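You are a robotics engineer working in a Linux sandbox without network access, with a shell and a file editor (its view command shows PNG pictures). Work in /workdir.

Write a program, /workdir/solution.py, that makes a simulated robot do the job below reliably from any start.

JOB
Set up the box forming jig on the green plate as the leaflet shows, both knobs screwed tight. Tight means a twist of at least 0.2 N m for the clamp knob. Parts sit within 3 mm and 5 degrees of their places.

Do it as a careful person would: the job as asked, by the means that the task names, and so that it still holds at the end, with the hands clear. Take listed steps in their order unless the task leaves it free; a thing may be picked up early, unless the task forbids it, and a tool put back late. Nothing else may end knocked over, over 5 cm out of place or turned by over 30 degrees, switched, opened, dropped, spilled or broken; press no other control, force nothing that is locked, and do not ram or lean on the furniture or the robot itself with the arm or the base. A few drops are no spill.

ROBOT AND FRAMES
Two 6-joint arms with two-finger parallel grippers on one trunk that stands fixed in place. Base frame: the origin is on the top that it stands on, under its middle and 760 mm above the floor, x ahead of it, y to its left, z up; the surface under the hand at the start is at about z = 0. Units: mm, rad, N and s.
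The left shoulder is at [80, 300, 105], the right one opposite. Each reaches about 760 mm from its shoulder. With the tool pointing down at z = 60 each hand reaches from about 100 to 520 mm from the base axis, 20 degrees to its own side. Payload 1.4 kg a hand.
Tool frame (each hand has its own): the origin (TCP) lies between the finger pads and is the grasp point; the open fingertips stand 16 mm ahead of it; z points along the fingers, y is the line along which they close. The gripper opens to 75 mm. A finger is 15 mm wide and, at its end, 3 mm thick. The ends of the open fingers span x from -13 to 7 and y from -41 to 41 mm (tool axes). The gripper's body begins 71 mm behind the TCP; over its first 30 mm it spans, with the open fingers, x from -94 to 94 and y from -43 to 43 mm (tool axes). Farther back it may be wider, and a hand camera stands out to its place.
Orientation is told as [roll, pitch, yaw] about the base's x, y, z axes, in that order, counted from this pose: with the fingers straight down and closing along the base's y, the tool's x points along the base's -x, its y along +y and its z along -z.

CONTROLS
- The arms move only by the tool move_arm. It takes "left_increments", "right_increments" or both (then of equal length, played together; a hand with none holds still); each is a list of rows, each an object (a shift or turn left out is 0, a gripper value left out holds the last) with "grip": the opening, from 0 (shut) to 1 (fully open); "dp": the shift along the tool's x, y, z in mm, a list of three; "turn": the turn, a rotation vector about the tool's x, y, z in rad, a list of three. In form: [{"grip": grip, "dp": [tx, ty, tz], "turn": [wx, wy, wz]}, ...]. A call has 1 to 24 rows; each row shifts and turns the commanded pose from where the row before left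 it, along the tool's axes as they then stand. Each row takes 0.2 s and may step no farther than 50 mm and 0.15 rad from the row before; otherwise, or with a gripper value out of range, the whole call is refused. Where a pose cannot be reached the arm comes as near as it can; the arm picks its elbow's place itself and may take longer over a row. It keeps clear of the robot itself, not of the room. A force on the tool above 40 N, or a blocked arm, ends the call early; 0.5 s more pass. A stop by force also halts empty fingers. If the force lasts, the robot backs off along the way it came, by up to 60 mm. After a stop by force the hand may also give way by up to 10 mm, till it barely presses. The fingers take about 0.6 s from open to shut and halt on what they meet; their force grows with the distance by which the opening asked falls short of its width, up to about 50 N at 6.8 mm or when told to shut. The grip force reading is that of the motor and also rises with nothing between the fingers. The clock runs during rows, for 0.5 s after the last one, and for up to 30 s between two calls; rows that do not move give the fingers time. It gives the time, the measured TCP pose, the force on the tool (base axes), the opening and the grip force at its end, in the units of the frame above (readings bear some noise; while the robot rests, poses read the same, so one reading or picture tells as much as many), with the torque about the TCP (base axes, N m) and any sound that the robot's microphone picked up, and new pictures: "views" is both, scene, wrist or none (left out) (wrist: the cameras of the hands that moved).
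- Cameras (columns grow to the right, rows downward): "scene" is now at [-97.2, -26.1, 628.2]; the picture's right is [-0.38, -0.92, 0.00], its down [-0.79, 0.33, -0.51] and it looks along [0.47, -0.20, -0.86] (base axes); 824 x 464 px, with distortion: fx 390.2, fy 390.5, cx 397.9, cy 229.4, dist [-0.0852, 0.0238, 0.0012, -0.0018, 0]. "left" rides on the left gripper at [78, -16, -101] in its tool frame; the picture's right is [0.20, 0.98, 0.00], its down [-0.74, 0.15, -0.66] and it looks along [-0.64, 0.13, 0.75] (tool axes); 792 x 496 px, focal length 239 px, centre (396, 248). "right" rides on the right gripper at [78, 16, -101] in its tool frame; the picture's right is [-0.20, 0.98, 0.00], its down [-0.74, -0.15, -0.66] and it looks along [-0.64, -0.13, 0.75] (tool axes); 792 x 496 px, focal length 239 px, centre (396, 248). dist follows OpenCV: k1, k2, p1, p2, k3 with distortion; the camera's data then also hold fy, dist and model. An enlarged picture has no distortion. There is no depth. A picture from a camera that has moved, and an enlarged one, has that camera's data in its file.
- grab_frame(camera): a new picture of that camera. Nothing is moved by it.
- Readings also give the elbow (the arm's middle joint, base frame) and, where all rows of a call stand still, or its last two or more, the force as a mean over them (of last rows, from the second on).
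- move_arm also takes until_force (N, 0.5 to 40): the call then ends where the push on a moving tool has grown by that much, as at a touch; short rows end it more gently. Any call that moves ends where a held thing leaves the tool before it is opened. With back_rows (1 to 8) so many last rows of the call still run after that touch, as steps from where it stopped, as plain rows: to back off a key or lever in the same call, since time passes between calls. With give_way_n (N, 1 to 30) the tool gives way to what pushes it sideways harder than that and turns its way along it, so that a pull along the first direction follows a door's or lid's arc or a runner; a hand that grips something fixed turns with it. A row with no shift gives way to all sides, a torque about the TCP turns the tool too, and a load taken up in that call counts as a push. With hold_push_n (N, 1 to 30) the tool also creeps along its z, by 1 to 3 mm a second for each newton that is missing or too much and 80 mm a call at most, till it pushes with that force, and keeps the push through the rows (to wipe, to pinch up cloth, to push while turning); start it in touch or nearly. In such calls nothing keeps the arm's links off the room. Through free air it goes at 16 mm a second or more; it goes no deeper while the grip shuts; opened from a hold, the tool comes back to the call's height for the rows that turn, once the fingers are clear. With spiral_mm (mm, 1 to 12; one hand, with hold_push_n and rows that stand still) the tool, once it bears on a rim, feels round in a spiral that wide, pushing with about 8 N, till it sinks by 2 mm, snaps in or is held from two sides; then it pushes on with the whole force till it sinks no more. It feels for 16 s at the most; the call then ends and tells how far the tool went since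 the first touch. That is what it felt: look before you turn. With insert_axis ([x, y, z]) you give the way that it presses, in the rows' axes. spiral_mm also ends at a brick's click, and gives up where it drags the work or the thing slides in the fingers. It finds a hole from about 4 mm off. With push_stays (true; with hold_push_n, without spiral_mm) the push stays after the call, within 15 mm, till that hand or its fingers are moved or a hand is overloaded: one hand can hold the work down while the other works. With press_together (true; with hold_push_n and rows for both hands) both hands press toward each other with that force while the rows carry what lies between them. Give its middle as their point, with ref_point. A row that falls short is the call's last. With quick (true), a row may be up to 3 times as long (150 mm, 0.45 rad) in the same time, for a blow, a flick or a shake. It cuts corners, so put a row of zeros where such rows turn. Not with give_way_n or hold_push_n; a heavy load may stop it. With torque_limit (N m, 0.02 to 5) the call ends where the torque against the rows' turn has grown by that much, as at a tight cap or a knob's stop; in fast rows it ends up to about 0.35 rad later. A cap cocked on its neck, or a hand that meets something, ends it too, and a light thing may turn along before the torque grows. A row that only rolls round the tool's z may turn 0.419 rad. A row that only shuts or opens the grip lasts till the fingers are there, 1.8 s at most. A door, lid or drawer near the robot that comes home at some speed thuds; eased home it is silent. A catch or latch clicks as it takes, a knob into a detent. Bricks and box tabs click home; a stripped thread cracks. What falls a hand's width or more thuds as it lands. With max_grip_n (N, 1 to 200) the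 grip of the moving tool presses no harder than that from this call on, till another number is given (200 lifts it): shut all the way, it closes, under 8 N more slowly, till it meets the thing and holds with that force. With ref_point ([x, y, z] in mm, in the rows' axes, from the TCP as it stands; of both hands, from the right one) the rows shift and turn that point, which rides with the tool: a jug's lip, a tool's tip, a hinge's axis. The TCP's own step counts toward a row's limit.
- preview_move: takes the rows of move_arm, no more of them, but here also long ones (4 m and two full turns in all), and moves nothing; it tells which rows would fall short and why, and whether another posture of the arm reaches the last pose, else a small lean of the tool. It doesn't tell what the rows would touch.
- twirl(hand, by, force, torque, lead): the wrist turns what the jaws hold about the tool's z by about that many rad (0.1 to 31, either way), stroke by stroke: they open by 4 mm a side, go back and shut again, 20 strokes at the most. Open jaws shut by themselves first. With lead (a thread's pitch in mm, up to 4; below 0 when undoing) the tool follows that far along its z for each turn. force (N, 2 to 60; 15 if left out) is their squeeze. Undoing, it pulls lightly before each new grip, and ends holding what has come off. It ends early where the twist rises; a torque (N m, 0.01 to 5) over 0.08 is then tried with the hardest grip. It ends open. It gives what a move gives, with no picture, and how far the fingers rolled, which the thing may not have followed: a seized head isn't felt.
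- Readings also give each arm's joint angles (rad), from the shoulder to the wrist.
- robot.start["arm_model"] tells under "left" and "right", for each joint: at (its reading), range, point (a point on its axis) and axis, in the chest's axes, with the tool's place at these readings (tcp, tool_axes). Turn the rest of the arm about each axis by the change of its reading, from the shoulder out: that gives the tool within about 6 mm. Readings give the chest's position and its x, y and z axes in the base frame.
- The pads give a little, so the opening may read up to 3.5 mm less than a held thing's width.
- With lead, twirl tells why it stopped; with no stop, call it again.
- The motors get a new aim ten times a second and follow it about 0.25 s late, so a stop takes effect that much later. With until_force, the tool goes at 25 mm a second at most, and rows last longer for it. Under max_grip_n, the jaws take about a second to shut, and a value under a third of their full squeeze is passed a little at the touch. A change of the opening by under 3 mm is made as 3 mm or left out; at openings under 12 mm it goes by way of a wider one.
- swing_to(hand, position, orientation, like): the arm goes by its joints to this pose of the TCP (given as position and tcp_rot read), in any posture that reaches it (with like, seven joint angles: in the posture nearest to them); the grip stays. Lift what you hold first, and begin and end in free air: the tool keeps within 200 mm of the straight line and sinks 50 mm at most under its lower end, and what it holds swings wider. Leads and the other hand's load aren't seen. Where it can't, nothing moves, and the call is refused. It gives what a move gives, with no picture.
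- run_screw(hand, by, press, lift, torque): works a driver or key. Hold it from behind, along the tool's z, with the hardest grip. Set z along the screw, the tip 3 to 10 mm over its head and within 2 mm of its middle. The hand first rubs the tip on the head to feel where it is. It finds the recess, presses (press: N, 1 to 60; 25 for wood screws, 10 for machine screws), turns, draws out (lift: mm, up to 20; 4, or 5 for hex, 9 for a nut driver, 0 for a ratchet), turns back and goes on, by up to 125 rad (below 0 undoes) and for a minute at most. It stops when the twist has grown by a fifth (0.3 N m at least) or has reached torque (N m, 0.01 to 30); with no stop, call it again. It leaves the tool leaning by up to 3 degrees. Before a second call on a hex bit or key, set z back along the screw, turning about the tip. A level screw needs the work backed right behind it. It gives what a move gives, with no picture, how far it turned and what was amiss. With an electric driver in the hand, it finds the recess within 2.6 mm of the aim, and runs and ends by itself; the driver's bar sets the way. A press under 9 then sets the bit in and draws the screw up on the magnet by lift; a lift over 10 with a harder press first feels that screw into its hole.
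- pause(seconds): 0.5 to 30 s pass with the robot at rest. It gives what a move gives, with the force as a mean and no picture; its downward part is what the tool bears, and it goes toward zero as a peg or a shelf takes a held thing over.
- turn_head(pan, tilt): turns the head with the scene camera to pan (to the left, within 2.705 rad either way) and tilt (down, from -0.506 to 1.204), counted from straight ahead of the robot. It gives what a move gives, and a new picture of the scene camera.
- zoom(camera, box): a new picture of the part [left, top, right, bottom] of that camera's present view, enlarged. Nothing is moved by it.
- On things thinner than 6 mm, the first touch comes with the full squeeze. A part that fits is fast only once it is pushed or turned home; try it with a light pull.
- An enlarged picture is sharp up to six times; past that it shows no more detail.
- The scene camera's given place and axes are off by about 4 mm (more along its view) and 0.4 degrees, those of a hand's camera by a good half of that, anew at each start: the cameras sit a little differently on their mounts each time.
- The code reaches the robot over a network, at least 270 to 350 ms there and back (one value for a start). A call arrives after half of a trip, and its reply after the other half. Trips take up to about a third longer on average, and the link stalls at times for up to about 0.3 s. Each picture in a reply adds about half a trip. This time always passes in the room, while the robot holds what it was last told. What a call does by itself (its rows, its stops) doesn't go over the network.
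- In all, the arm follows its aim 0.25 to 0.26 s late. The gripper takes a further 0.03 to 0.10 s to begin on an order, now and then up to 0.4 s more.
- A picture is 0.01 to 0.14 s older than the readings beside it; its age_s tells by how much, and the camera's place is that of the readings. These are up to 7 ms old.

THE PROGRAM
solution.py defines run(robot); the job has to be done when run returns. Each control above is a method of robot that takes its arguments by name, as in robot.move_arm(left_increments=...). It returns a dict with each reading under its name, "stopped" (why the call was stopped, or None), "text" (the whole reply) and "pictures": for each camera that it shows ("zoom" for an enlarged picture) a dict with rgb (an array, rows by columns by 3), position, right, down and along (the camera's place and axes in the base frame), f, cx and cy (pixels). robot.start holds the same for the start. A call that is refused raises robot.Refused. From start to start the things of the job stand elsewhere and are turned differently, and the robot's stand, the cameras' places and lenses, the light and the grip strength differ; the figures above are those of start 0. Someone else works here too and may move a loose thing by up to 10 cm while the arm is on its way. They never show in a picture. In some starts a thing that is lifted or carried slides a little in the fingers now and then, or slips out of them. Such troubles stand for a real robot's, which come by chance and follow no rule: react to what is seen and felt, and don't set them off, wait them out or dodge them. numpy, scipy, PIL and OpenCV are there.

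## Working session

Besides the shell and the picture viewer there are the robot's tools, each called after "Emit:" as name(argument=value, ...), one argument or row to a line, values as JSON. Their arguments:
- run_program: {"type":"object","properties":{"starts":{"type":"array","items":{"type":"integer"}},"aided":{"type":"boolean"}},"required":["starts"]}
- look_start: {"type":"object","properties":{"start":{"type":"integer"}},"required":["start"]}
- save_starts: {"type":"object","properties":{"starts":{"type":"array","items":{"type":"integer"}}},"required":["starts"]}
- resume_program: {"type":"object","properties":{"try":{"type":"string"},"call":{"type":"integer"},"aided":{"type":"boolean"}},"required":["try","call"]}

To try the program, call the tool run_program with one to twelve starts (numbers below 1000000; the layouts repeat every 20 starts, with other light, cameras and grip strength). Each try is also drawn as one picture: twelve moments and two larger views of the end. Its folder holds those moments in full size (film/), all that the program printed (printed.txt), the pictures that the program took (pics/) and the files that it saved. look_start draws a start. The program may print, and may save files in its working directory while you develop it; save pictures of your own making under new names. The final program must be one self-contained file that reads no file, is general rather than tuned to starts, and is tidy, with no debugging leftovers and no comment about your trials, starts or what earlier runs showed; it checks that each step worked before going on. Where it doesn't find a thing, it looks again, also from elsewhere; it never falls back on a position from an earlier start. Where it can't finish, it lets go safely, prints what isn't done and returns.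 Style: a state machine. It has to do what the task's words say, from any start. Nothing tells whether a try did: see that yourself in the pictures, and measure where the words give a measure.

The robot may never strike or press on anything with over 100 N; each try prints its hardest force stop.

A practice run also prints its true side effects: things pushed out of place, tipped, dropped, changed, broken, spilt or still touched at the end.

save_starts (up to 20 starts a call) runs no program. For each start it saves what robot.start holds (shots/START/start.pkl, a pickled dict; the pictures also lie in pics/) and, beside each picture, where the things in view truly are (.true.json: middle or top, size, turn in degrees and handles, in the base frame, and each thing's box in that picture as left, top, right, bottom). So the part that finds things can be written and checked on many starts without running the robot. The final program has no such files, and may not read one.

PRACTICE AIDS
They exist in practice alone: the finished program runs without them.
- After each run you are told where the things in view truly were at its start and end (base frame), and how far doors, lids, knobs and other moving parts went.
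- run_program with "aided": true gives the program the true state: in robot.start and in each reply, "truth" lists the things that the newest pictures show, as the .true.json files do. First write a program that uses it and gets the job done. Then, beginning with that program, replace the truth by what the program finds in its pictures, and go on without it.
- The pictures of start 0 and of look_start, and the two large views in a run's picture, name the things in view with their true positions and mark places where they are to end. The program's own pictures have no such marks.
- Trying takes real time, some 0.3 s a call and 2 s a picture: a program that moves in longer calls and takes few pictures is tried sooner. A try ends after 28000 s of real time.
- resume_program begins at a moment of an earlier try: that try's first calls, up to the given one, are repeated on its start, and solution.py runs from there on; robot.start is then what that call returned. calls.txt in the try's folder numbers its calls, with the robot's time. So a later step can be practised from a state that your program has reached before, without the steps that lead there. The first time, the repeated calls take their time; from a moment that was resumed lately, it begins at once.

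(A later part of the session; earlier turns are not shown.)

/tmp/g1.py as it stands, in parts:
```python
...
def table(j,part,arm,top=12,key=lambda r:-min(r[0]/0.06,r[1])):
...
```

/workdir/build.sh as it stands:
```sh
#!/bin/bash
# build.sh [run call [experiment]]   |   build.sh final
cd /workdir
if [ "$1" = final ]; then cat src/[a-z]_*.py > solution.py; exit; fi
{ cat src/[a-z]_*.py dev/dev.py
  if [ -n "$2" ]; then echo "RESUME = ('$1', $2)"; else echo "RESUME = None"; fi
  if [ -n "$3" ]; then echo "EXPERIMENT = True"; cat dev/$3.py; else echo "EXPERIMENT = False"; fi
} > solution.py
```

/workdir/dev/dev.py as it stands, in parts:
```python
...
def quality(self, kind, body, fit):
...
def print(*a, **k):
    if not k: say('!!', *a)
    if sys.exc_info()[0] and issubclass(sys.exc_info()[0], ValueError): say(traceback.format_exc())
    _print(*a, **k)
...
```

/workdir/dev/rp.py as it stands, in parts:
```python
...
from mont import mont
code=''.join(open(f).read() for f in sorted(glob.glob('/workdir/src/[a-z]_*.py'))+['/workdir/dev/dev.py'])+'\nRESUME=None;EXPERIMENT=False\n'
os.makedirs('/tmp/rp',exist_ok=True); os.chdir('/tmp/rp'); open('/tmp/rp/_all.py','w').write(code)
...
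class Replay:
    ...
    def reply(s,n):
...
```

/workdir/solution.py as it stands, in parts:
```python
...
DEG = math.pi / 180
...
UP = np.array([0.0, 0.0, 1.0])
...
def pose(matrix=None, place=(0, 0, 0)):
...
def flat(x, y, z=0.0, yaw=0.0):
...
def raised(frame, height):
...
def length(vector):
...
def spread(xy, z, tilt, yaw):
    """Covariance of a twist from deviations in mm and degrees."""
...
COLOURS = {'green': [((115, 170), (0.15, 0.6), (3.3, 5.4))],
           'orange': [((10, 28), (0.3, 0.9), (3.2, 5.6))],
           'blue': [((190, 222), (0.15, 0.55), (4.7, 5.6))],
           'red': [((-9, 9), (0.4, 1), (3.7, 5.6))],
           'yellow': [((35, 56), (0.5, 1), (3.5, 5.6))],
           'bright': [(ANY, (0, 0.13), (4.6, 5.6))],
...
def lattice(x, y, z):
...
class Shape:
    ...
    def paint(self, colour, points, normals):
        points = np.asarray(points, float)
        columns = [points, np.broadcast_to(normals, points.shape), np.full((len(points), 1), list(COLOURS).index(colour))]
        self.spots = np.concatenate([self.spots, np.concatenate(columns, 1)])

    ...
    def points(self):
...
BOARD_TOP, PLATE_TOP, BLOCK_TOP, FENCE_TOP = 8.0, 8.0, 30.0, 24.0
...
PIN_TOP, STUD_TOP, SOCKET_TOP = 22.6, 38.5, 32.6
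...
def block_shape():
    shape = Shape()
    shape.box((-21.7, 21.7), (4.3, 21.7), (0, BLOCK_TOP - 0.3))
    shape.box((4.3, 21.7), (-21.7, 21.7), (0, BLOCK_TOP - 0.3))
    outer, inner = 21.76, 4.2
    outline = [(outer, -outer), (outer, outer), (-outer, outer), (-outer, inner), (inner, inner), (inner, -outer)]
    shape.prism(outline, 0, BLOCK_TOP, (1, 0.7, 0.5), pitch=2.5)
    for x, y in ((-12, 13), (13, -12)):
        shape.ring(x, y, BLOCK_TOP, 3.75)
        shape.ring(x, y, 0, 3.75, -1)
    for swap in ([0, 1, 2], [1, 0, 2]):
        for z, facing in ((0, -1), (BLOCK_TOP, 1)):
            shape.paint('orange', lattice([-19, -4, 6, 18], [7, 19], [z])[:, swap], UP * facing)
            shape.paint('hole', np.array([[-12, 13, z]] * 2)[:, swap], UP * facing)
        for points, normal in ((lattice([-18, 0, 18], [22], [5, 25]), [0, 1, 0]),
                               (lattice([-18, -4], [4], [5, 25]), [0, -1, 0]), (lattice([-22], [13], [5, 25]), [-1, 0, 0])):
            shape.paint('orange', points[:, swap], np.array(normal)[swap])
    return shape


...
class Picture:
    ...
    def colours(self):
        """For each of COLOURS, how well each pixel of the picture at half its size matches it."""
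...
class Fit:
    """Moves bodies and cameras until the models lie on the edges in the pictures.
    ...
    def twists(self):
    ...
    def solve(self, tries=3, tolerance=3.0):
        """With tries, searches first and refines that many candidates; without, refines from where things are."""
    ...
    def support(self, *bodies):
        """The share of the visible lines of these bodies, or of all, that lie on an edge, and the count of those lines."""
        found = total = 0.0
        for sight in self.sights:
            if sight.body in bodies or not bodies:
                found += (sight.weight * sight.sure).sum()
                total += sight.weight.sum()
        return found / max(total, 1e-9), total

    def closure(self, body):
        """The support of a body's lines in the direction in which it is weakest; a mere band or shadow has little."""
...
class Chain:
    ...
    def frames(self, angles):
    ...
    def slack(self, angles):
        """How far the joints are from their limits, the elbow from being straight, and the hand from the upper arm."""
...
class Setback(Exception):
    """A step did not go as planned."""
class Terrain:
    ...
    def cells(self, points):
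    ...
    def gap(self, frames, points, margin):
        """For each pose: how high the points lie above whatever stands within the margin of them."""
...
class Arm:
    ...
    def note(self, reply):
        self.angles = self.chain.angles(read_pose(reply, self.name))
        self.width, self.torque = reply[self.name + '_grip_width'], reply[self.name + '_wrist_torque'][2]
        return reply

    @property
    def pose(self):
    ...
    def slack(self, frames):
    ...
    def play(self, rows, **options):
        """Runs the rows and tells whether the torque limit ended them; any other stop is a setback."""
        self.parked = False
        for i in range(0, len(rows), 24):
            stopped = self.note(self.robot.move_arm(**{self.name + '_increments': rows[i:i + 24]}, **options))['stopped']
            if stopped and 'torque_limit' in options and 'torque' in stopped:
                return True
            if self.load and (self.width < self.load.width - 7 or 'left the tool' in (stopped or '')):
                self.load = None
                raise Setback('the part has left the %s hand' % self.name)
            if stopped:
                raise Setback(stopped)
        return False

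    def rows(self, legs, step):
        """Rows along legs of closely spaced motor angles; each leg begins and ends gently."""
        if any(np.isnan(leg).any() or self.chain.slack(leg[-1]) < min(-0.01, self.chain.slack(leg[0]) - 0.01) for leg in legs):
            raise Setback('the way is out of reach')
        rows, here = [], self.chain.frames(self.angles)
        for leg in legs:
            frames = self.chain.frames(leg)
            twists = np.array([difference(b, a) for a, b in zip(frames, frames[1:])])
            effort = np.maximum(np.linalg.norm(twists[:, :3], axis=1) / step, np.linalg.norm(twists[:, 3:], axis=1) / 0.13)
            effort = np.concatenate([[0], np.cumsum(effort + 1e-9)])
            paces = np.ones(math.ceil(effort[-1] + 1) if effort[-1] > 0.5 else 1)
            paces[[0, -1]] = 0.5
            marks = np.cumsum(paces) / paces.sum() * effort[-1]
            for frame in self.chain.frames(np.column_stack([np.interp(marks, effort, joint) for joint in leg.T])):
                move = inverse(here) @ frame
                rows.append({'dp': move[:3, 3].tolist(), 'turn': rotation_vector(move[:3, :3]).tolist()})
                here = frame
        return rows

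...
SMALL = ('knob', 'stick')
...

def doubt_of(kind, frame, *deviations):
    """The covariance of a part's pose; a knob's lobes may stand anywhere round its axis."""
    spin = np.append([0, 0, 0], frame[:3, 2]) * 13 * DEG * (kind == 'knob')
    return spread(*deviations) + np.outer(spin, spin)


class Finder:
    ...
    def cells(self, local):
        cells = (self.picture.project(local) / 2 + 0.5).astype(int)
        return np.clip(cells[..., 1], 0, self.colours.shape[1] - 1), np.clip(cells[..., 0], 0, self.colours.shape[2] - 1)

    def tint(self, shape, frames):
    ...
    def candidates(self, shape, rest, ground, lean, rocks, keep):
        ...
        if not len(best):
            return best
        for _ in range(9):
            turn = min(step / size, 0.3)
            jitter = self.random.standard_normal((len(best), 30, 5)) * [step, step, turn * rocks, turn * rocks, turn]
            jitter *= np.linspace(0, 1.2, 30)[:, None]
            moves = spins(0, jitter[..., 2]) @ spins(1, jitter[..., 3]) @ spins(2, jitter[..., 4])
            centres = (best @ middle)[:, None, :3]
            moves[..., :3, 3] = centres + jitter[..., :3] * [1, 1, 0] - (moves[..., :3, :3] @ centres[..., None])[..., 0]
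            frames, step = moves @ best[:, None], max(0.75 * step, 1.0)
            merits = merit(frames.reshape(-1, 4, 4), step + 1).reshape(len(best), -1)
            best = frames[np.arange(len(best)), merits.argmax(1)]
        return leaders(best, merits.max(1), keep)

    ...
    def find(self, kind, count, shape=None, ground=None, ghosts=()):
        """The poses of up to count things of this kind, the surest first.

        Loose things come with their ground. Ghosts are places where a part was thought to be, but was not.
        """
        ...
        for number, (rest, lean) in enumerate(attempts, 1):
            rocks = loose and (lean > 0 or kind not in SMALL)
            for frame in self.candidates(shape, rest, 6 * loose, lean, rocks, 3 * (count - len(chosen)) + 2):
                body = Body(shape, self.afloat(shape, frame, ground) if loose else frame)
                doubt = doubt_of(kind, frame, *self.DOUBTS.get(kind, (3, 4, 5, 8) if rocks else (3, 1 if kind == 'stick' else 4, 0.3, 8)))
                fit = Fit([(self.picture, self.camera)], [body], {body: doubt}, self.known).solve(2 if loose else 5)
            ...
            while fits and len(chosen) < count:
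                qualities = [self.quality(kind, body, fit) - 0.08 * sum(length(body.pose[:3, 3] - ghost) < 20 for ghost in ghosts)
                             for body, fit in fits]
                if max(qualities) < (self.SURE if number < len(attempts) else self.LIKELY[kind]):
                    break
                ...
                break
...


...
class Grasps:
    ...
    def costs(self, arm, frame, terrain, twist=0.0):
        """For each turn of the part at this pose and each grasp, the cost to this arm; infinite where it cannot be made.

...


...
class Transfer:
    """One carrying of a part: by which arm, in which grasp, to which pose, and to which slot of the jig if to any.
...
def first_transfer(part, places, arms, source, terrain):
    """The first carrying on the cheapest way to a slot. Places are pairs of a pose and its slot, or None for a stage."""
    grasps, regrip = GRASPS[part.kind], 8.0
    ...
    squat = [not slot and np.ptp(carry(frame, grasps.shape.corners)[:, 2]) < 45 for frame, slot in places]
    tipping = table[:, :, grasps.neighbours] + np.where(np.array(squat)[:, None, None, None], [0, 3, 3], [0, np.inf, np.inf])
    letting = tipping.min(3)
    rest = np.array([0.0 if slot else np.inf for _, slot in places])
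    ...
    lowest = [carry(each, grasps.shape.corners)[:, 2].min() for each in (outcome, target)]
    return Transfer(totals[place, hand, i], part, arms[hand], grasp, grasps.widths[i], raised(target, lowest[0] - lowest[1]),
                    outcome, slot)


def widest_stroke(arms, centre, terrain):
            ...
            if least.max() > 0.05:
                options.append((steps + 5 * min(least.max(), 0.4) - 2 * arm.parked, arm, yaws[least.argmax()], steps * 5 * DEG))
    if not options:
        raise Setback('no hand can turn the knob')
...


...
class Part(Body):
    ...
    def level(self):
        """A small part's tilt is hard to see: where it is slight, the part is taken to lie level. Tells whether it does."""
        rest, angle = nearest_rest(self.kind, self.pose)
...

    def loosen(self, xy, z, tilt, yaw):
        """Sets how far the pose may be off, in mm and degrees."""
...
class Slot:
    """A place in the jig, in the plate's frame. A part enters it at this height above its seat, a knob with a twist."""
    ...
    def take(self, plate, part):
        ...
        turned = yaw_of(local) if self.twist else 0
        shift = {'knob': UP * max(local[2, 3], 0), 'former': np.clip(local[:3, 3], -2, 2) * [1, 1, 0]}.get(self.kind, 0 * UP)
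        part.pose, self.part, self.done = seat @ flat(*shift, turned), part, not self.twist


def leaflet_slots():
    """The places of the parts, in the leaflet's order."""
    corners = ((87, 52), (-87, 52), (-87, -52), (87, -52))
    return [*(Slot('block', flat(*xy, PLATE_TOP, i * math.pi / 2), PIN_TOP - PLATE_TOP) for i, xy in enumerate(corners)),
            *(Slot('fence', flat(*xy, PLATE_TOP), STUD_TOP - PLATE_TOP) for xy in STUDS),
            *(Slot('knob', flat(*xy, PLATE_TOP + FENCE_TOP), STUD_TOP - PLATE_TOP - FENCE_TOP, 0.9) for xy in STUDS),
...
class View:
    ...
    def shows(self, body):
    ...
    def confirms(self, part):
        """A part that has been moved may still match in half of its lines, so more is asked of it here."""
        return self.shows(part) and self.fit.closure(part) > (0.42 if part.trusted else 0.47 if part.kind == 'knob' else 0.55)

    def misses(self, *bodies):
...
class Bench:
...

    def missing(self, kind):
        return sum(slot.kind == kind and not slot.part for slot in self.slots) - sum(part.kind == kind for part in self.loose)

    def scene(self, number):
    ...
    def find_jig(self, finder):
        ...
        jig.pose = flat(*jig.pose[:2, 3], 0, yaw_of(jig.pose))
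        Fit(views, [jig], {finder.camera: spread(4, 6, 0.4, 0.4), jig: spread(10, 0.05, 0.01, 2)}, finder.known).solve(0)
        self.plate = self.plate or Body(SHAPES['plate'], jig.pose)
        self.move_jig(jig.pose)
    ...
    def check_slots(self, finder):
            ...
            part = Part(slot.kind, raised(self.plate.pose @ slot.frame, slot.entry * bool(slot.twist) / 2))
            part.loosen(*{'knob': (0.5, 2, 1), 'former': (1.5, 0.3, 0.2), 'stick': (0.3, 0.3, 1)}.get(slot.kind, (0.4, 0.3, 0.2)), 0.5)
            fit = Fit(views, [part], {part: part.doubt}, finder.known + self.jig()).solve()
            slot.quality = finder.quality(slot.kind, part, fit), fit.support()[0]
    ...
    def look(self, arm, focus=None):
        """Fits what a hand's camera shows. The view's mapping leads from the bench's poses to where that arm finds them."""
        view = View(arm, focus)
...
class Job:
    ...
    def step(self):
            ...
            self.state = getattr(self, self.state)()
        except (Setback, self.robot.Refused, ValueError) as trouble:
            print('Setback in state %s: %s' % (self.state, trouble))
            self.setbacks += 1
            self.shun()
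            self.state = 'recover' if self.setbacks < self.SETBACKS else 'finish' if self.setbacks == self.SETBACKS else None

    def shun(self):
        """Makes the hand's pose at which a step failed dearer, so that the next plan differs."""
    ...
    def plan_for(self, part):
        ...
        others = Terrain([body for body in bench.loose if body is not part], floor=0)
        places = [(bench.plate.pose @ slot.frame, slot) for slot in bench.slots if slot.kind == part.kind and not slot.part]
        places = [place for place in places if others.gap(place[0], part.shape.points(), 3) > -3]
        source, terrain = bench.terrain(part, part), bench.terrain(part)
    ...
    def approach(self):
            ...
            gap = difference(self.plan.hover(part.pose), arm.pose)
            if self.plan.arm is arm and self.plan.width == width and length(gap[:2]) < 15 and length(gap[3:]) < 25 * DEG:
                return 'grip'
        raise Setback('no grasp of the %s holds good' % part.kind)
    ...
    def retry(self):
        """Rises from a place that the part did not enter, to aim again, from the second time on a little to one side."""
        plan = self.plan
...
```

```bash
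cd /workdir; python - <<'E'
def sub(f,a,b):
    f='src/'+f+'.py'; s=open(f).read(); assert s.count(a)==1,(f,a,s.count(a)); open(f,'w').write(s.replace(a,b))
sub('b_shapes',"""        columns = [points, np.broadcast_to(normals, points.shape), np.full((len(points), 1), list(COLOURS).index(colour))]
""","""        number = np.full((len(points), 1), list(COLOURS).index(colour))
        columns = [points, np.broadcast_to(normals, points.shape), number]
""")
sub('b_shapes',"[0, -1, 0]), (lattice([-22]","[0, -1, 0]),\n                               (lattice([-22]")
sub('c_fit',"that lie on an edge, and the count of those lines.","that lie on an edge, and how many are visible.")
sub('e_motion',"""            stopped = self.note(self.robot.move_arm(**{self.name + '_increments': rows[i:i + 24]}, **options))['stopped']
""","""            reply = self.robot.move_arm(**{self.name + '_increments': rows[i:i + 24]}, **options)
            self.note(reply)
            stopped = reply['stopped']
""")
sub('e_motion',"""reply[self.name + '_wrist_torque'][2]
        return reply
""","""reply[self.name + '_wrist_torque'][2]
""")
sub('e_motion',"""        if any(np.isnan(leg).any() or self.chain.slack(leg[-1]) < min(-0.01, self.chain.slack(leg[0]) - 0.01) for leg in legs):
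            raise Setback('the way is out of reach')
        rows, here = [], self.chain.frames(self.angles)
        for leg in legs:
""","""        rows, here = [], self.chain.frames(self.angles)
        for leg in legs:
            if np.isnan(leg).any() or self.chain.slack(leg[-1]) < min(self.chain.slack(leg[0]), 0) - 0.01:
                raise Setback('the way is out of reach')
""")
sub('e_motion',"""            effort = np.maximum(np.linalg.norm(twists[:, :3], axis=1) / step, np.linalg.norm(twists[:, 3:], axis=1) / 0.13)
""","""            effort = (np.linalg.norm(twists.reshape(-1, 2, 3), axis=2) / [step, 0.13]).max(1)
""")
sub('f_find',"""        return np.clip(cells[..., 1], 0, self.colours.shape[1] - 1), np.clip(cells[..., 0], 0, self.colours.shape[2] - 1)
""","""        _, rows, columns = self.colours.shape
        return np.clip(cells[..., 1], 0, rows - 1), np.clip(cells[..., 0], 0, columns - 1)
""")
sub('f_find',"""            moves[..., :3, 3] = centres + jitter[..., :3] * [1, 1, 0] - (moves[..., :3, :3] @ centres[..., None])[..., 0]
""","""            turned = (moves[..., :3, :3] @ centres[..., None])[..., 0]
            moves[..., :3, 3] = centres - turned + jitter[..., :3] * [1, 1, 0]
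""")
sub('f_find',"""            rocks = loose and (lean > 0 or kind not in SMALL)
""","""            rocks = loose and (lean > 0 or kind not in SMALL)
            deviations = self.DOUBTS.get(kind, (3, 4, 5, 8) if rocks else (3, 1 if kind == 'stick' else 4, 0.3, 8))
""")
sub('f_find',"""doubt_of(kind, frame, *self.DOUBTS.get(kind, (3, 4, 5, 8) if rocks else (3, 1 if kind == 'stick' else 4, 0.3, 8)))""","doubt_of(kind, frame, *deviations)")
sub('f_find',"""                qualities = [self.quality(kind, body, fit) - 0.08 * sum(length(body.pose[:3, 3] - ghost) < 20 for ghost in ghosts)
                             for body, fit in fits]
""","""                haunted = np.array([sum(length(body.pose[:3, 3] - ghost) < 20 for ghost in ghosts) for body, _ in fits])
                qualities = [self.quality(kind, body, fit) for body, fit in fits] - 0.08 * haunted
""")
sub('g_plan',"For each turn of the part at this pose and each grasp, the cost to this arm; infinite where it cannot be made.","For each turn of the part at this pose and each grasp, the cost to this arm; infinite if it is impossible.")
sub('g_plan',"The first carrying on the cheapest way to a slot. Places are pairs of a pose and its slot, or None for a stage.","The first carrying on the cheapest way to a slot. A place is a pose with its slot, or with None for a stage.")
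sub('g_plan',"""    tipping = table[:, :, grasps.neighbours] + np.where(np.array(squat)[:, None, None, None], [0, 3, 3], [0, np.inf, np.inf])
""","""    aslant = np.where(np.reshape(squat, (-1, 1, 1, 1)), [0, 3, 3], [0, np.inf, np.inf])
    tipping = table[:, :, grasps.neighbours] + aslant
""")
sub('g_plan',"""    return Transfer(totals[place, hand, i], part, arms[hand], grasp, grasps.widths[i], raised(target, lowest[0] - lowest[1]),
                    outcome, slot)
""","""    target = raised(target, lowest[0] - lowest[1])
    return Transfer(totals[place, hand, i], part, arms[hand], grasp, grasps.widths[i], target, outcome, slot)
""")
sub('g_plan',"""                options.append((steps + 5 * min(least.max(), 0.4) - 2 * arm.parked, arm, yaws[least.argmax()], steps * 5 * DEG))
""","""                merit = steps + 5 * min(least.max(), 0.4) - 2 * arm.parked
                options.append((merit, arm, yaws[least.argmax()], steps * 5 * DEG))
""")
sub('h_bench',"A small part's tilt is hard to see: where it is slight, the part is taken to lie level. Tells whether it does.","A small part's tilt is hard to see: where it is slight, the part is set level. Tells whether it is so.")
sub('h_bench',"""        shift = {'knob': UP * max(local[2, 3], 0), 'former': np.clip(local[:3, 3], -2, 2) * [1, 1, 0]}.get(self.kind, 0 * UP)
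""","""        play = {'knob': ([0, 0, 0], [0, 0, np.inf]), 'former': ([-2, -2, 0], [2, 2, 0])}.get(self.kind, (0, 0))
        shift = np.clip(local[:3, 3], *play)
""")
sub('h_bench',"""    corners = ((87, 52), (-87, 52), (-87, -52), (87, -52))
    return [*(Slot('block', flat(*xy, PLATE_TOP, i * math.pi / 2), PIN_TOP - PLATE_TOP) for i, xy in enumerate(corners)),
""","""    corners = ((87, 52, 0), (-87, 52, 90), (-87, -52, 180), (87, -52, 270))
    return [*(Slot('block', flat(x, y, PLATE_TOP, yaw * DEG), PIN_TOP - PLATE_TOP) for x, y, yaw in corners),
""")
sub('h_bench',"""        return self.shows(part) and self.fit.closure(part) > (0.42 if part.trusted else 0.47 if part.kind == 'knob' else 0.55)
""","""        least = 0.42 if part.trusted else 0.47 if part.kind == 'knob' else 0.55
        return self.shows(part) and self.fit.closure(part) > least
""")
sub('h_bench',"""        return sum(slot.kind == kind and not slot.part for slot in self.slots) - sum(part.kind == kind for part in self.loose)
""","""        return len(self.empty(kind)) - sum(part.kind == kind for part in self.loose)
""")
sub('h_bench',"""    def missing(self, kind):
""","""    def empty(self, kind):
        return [slot for slot in self.slots if slot.kind == kind and not slot.part]

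    def missing(self, kind):
""")
sub('i_job',"""        places = [(bench.plate.pose @ slot.frame, slot) for slot in bench.slots if slot.kind == part.kind and not slot.part]
""","""        places = [(bench.plate.pose @ slot.frame, slot) for slot in bench.empty(part.kind)]
""")
sub('h_bench',"""        Fit(views, [jig], {finder.camera: spread(4, 6, 0.4, 0.4), jig: spread(10, 0.05, 0.01, 2)}, finder.known).solve(0)
""","""        doubts = {finder.camera: spread(4, 6, 0.4, 0.4), jig: spread(10, 0.05, 0.01, 2)}
        Fit(views, [jig], doubts, finder.known).solve(0)
""")
sub('h_bench',"""            part.loosen(*{'knob': (0.5, 2, 1), 'former': (1.5, 0.3, 0.2), 'stick': (0.3, 0.3, 1)}.get(slot.kind, (0.4, 0.3, 0.2)), 0.5)
""","""            play = {'knob': (0.5, 2, 1), 'former': (1.5, 0.3, 0.2), 'stick': (0.3, 0.3, 1)}
            part.loosen(*play.get(slot.kind, (0.4, 0.3, 0.2)), 0.5)
""")
sub('h_bench',"Fits what a hand's camera shows. The view's mapping leads from the bench's poses to where that arm finds them.","Fits what a hand's camera shows. The view's mapping leads from the bench's poses to those of that arm.")
sub('i_job',"""        except (Setback, self.robot.Refused, ValueError) as trouble:
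            print('Setback in state %s: %s' % (self.state, trouble))
            self.setbacks += 1
            self.shun()
            self.state = 'recover' if self.setbacks < self.SETBACKS else 'finish' if self.setbacks == self.SETBACKS else None
""","""        except Exception as trouble:
            print('Setback in state %s: %s' % (self.state, trouble))
            self.setbacks += 1
            self.shun()
            if self.setbacks < self.SETBACKS:
                self.state = 'recover'
            else:
                self.state = 'finish' if self.setbacks == self.SETBACKS else None
""")
sub('i_job',"""            if self.plan.arm is arm and self.plan.width == width and length(gap[:2]) < 15 and length(gap[3:]) < 25 * DEG:
""","""            near = length(gap[:2]) < 15 and length(gap[3:]) < 25 * DEG
            if near and self.plan.arm is arm and self.plan.width == width:
""")
sub('i_job',"Rises from a place that the part did not enter, to aim again, from the second time on a little to one side.","Rises from a place that the part did not enter and aims again, from the second time on a little aside.")
s=open('dev/dev.py').read().replace("issubclass(sys.exc_info()[0], ValueError)","not issubclass(sys.exc_info()[0], Setback)"); open('dev/dev.py','w').write(s)
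E
grep -n '.\{121,\}' src/*.py; grep -n "note(" src/*.py dev/rp.py; cat dev/f3.py | head -40; python /tmp/s5.py | head -3; ./build.sh; python -c "
exec(open('solution.py').read()); print('ok')"
```

```text
src/e_motion.py:52:        self.note(robot.start)
src/e_motion.py:59:    def note(self, reply):
src/e_motion.py:89:            self.note(reply)
dev/rp.py:52:                    if a.name+'_increments' in s.R[m][1]: a.note(s.R[m][2])
from util import *
import time, json, glob
globals().update(src())
np.set_printoptions(linewidth=220,suppress=True,precision=2)
KIND={'jig plate':'plate','corner block':'block','side fence':'fence','former block':'former','clamp knob':'knob','creasing stick':'stick'}
PER={'plate':360,'block':360,'fence':180,'former':180,'knob':1e-3,'stick':1e-3}
LQ=[]; _find=Finder.find
def find(self,kind,*a,**k):
    r=_find(self,kind,*a,**k)
    if kind=='leaflet': LQ.append(np.round(self.qualities+self.rejected,2).tolist())
    return r
Finder.find=find
def pic(f):
    d=json.load(open(f[:-3]+'json')); d['rgb']=cv2.imread(f)[...,::-1].copy(); return d
class Fake:
    def __init__(s,d,st):
        s.start=pickle.load(open(f'/workdir/shots/{st%20}/start.pkl','rb'))
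        s.files=[f for f in sorted(glob.glob(d+'/pics/*.png'),key=lambda f:int(f.split('/')[-1].split('_')[0])) if '/000_' not in f]
    def turn_head(s,**k): return {'pictures':{'scene':pic(s.files.pop(0))}}
    def zoom(s,**k): return {'pictures':{'zoom':pic(s.files.pop(0))}}
def truth(st):
    T=json.load(open(glob.glob(f'/workdir/shots/{st%20}/pics/*scene*.true.json')[0])); T=T if isinstance(T,list) else T['things']
    for f in glob.glob(f'/workdir/shots/{st%20}/pics/*.true.json'):
        U=json.load(open(f)); T+=[u for u in (U if isinstance(U,list) else U['things']) if not any(u['centre']==t['centre'] for t in T)]
    return T
def setup(d):
    st=int(d.split('start')[-1]); R=Fake(d,st); arms=[Arm(R,h) for h in HANDS]
    for a in arms: a.angles=a.model.angles(flat(*a.chain.foot,a.outward*88*DEG)@pose(rotation([0,-25*DEG,0])@DOWN,[390,0,190]))
    B=Bench(R,arms); keep=[]
    sc=B.scene
    B.scene=lambda n:(keep.append(sc(n)),keep[-1])[1]
    return st,B,keep
def one(d,show=None,quiet=False):
    st,B,keep=setup(d); t0=time.time(); B.survey(0); F=keep[0]; tr=truth(st)
    line=f'{st} {time.time()-t0:.0f}s leaflet '+str([(b.pose[:2,3].round(),round(yaw_of(b.pose)/DEG),LQ[-1]) for b in B.fixed[1:]]).replace('array','')
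    for kind in PER:
        bs=[B.plate] if kind=='plate' else [p for p in B.loose if p.kind==kind]
        line+=' '+kind[:2].upper()+(' MISSING' if kind!='plate' and B.missing(kind) else '')
        for b in bs:
            c=carry(b.pose,(b.shape.corners.min(0)+b.shape.corners.max(0))/2); T=[t for t in tr if KIND.get(t['name'])==kind]
491 0.77 c0.67 [-2.6  4.   9.3] tip [33.7  1.  89.9]
495 0.81 c0.80 [-4.   3.6 10.7] tip [34.4  1.1 88.6]
503 0.80 c0.78 [-4.8  3.9 13.7] tip [38.   0.3 86.7]
ok
```

```bash
cd /workdir; rm -rf src_v023; cp -r src src_v023; ./build.sh; sed -i 's/LQ.append(np.round(self.qualities+self.rejected,2).tolist())/LQ.append(0)/' dev/f3.py; cat > dev/sum.sh <<'E'
#!/bin/bash
# sum.sh PREFIX : one line per run and its setbacks
for d in /workdir/runs/$1*; do
 echo "$(basename $d): retries $(grep -c ' retry' $d/log.txt) stages $(grep -c '^==.*STAGE' $d/log.txt) meet $(grep -c 'out of reach' $d/log.txt) twists $(grep twists $d/log.txt | sed -E 's/.* ([-0-9]+)\. ?\].*/\1/' | tr '\n' ' ') $(tail -1 $d/log.txt)"
 awk '/^== /{k=$2} /^#/{n=$1} /^!! /{print "     " n, k, $0}' $d/log.txt | grep -v "is set up" | sed 's/!! Setback in state//' | cut -c1-130
done
E
chmod +x dev/sum.sh
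```

```text
(no output)
```

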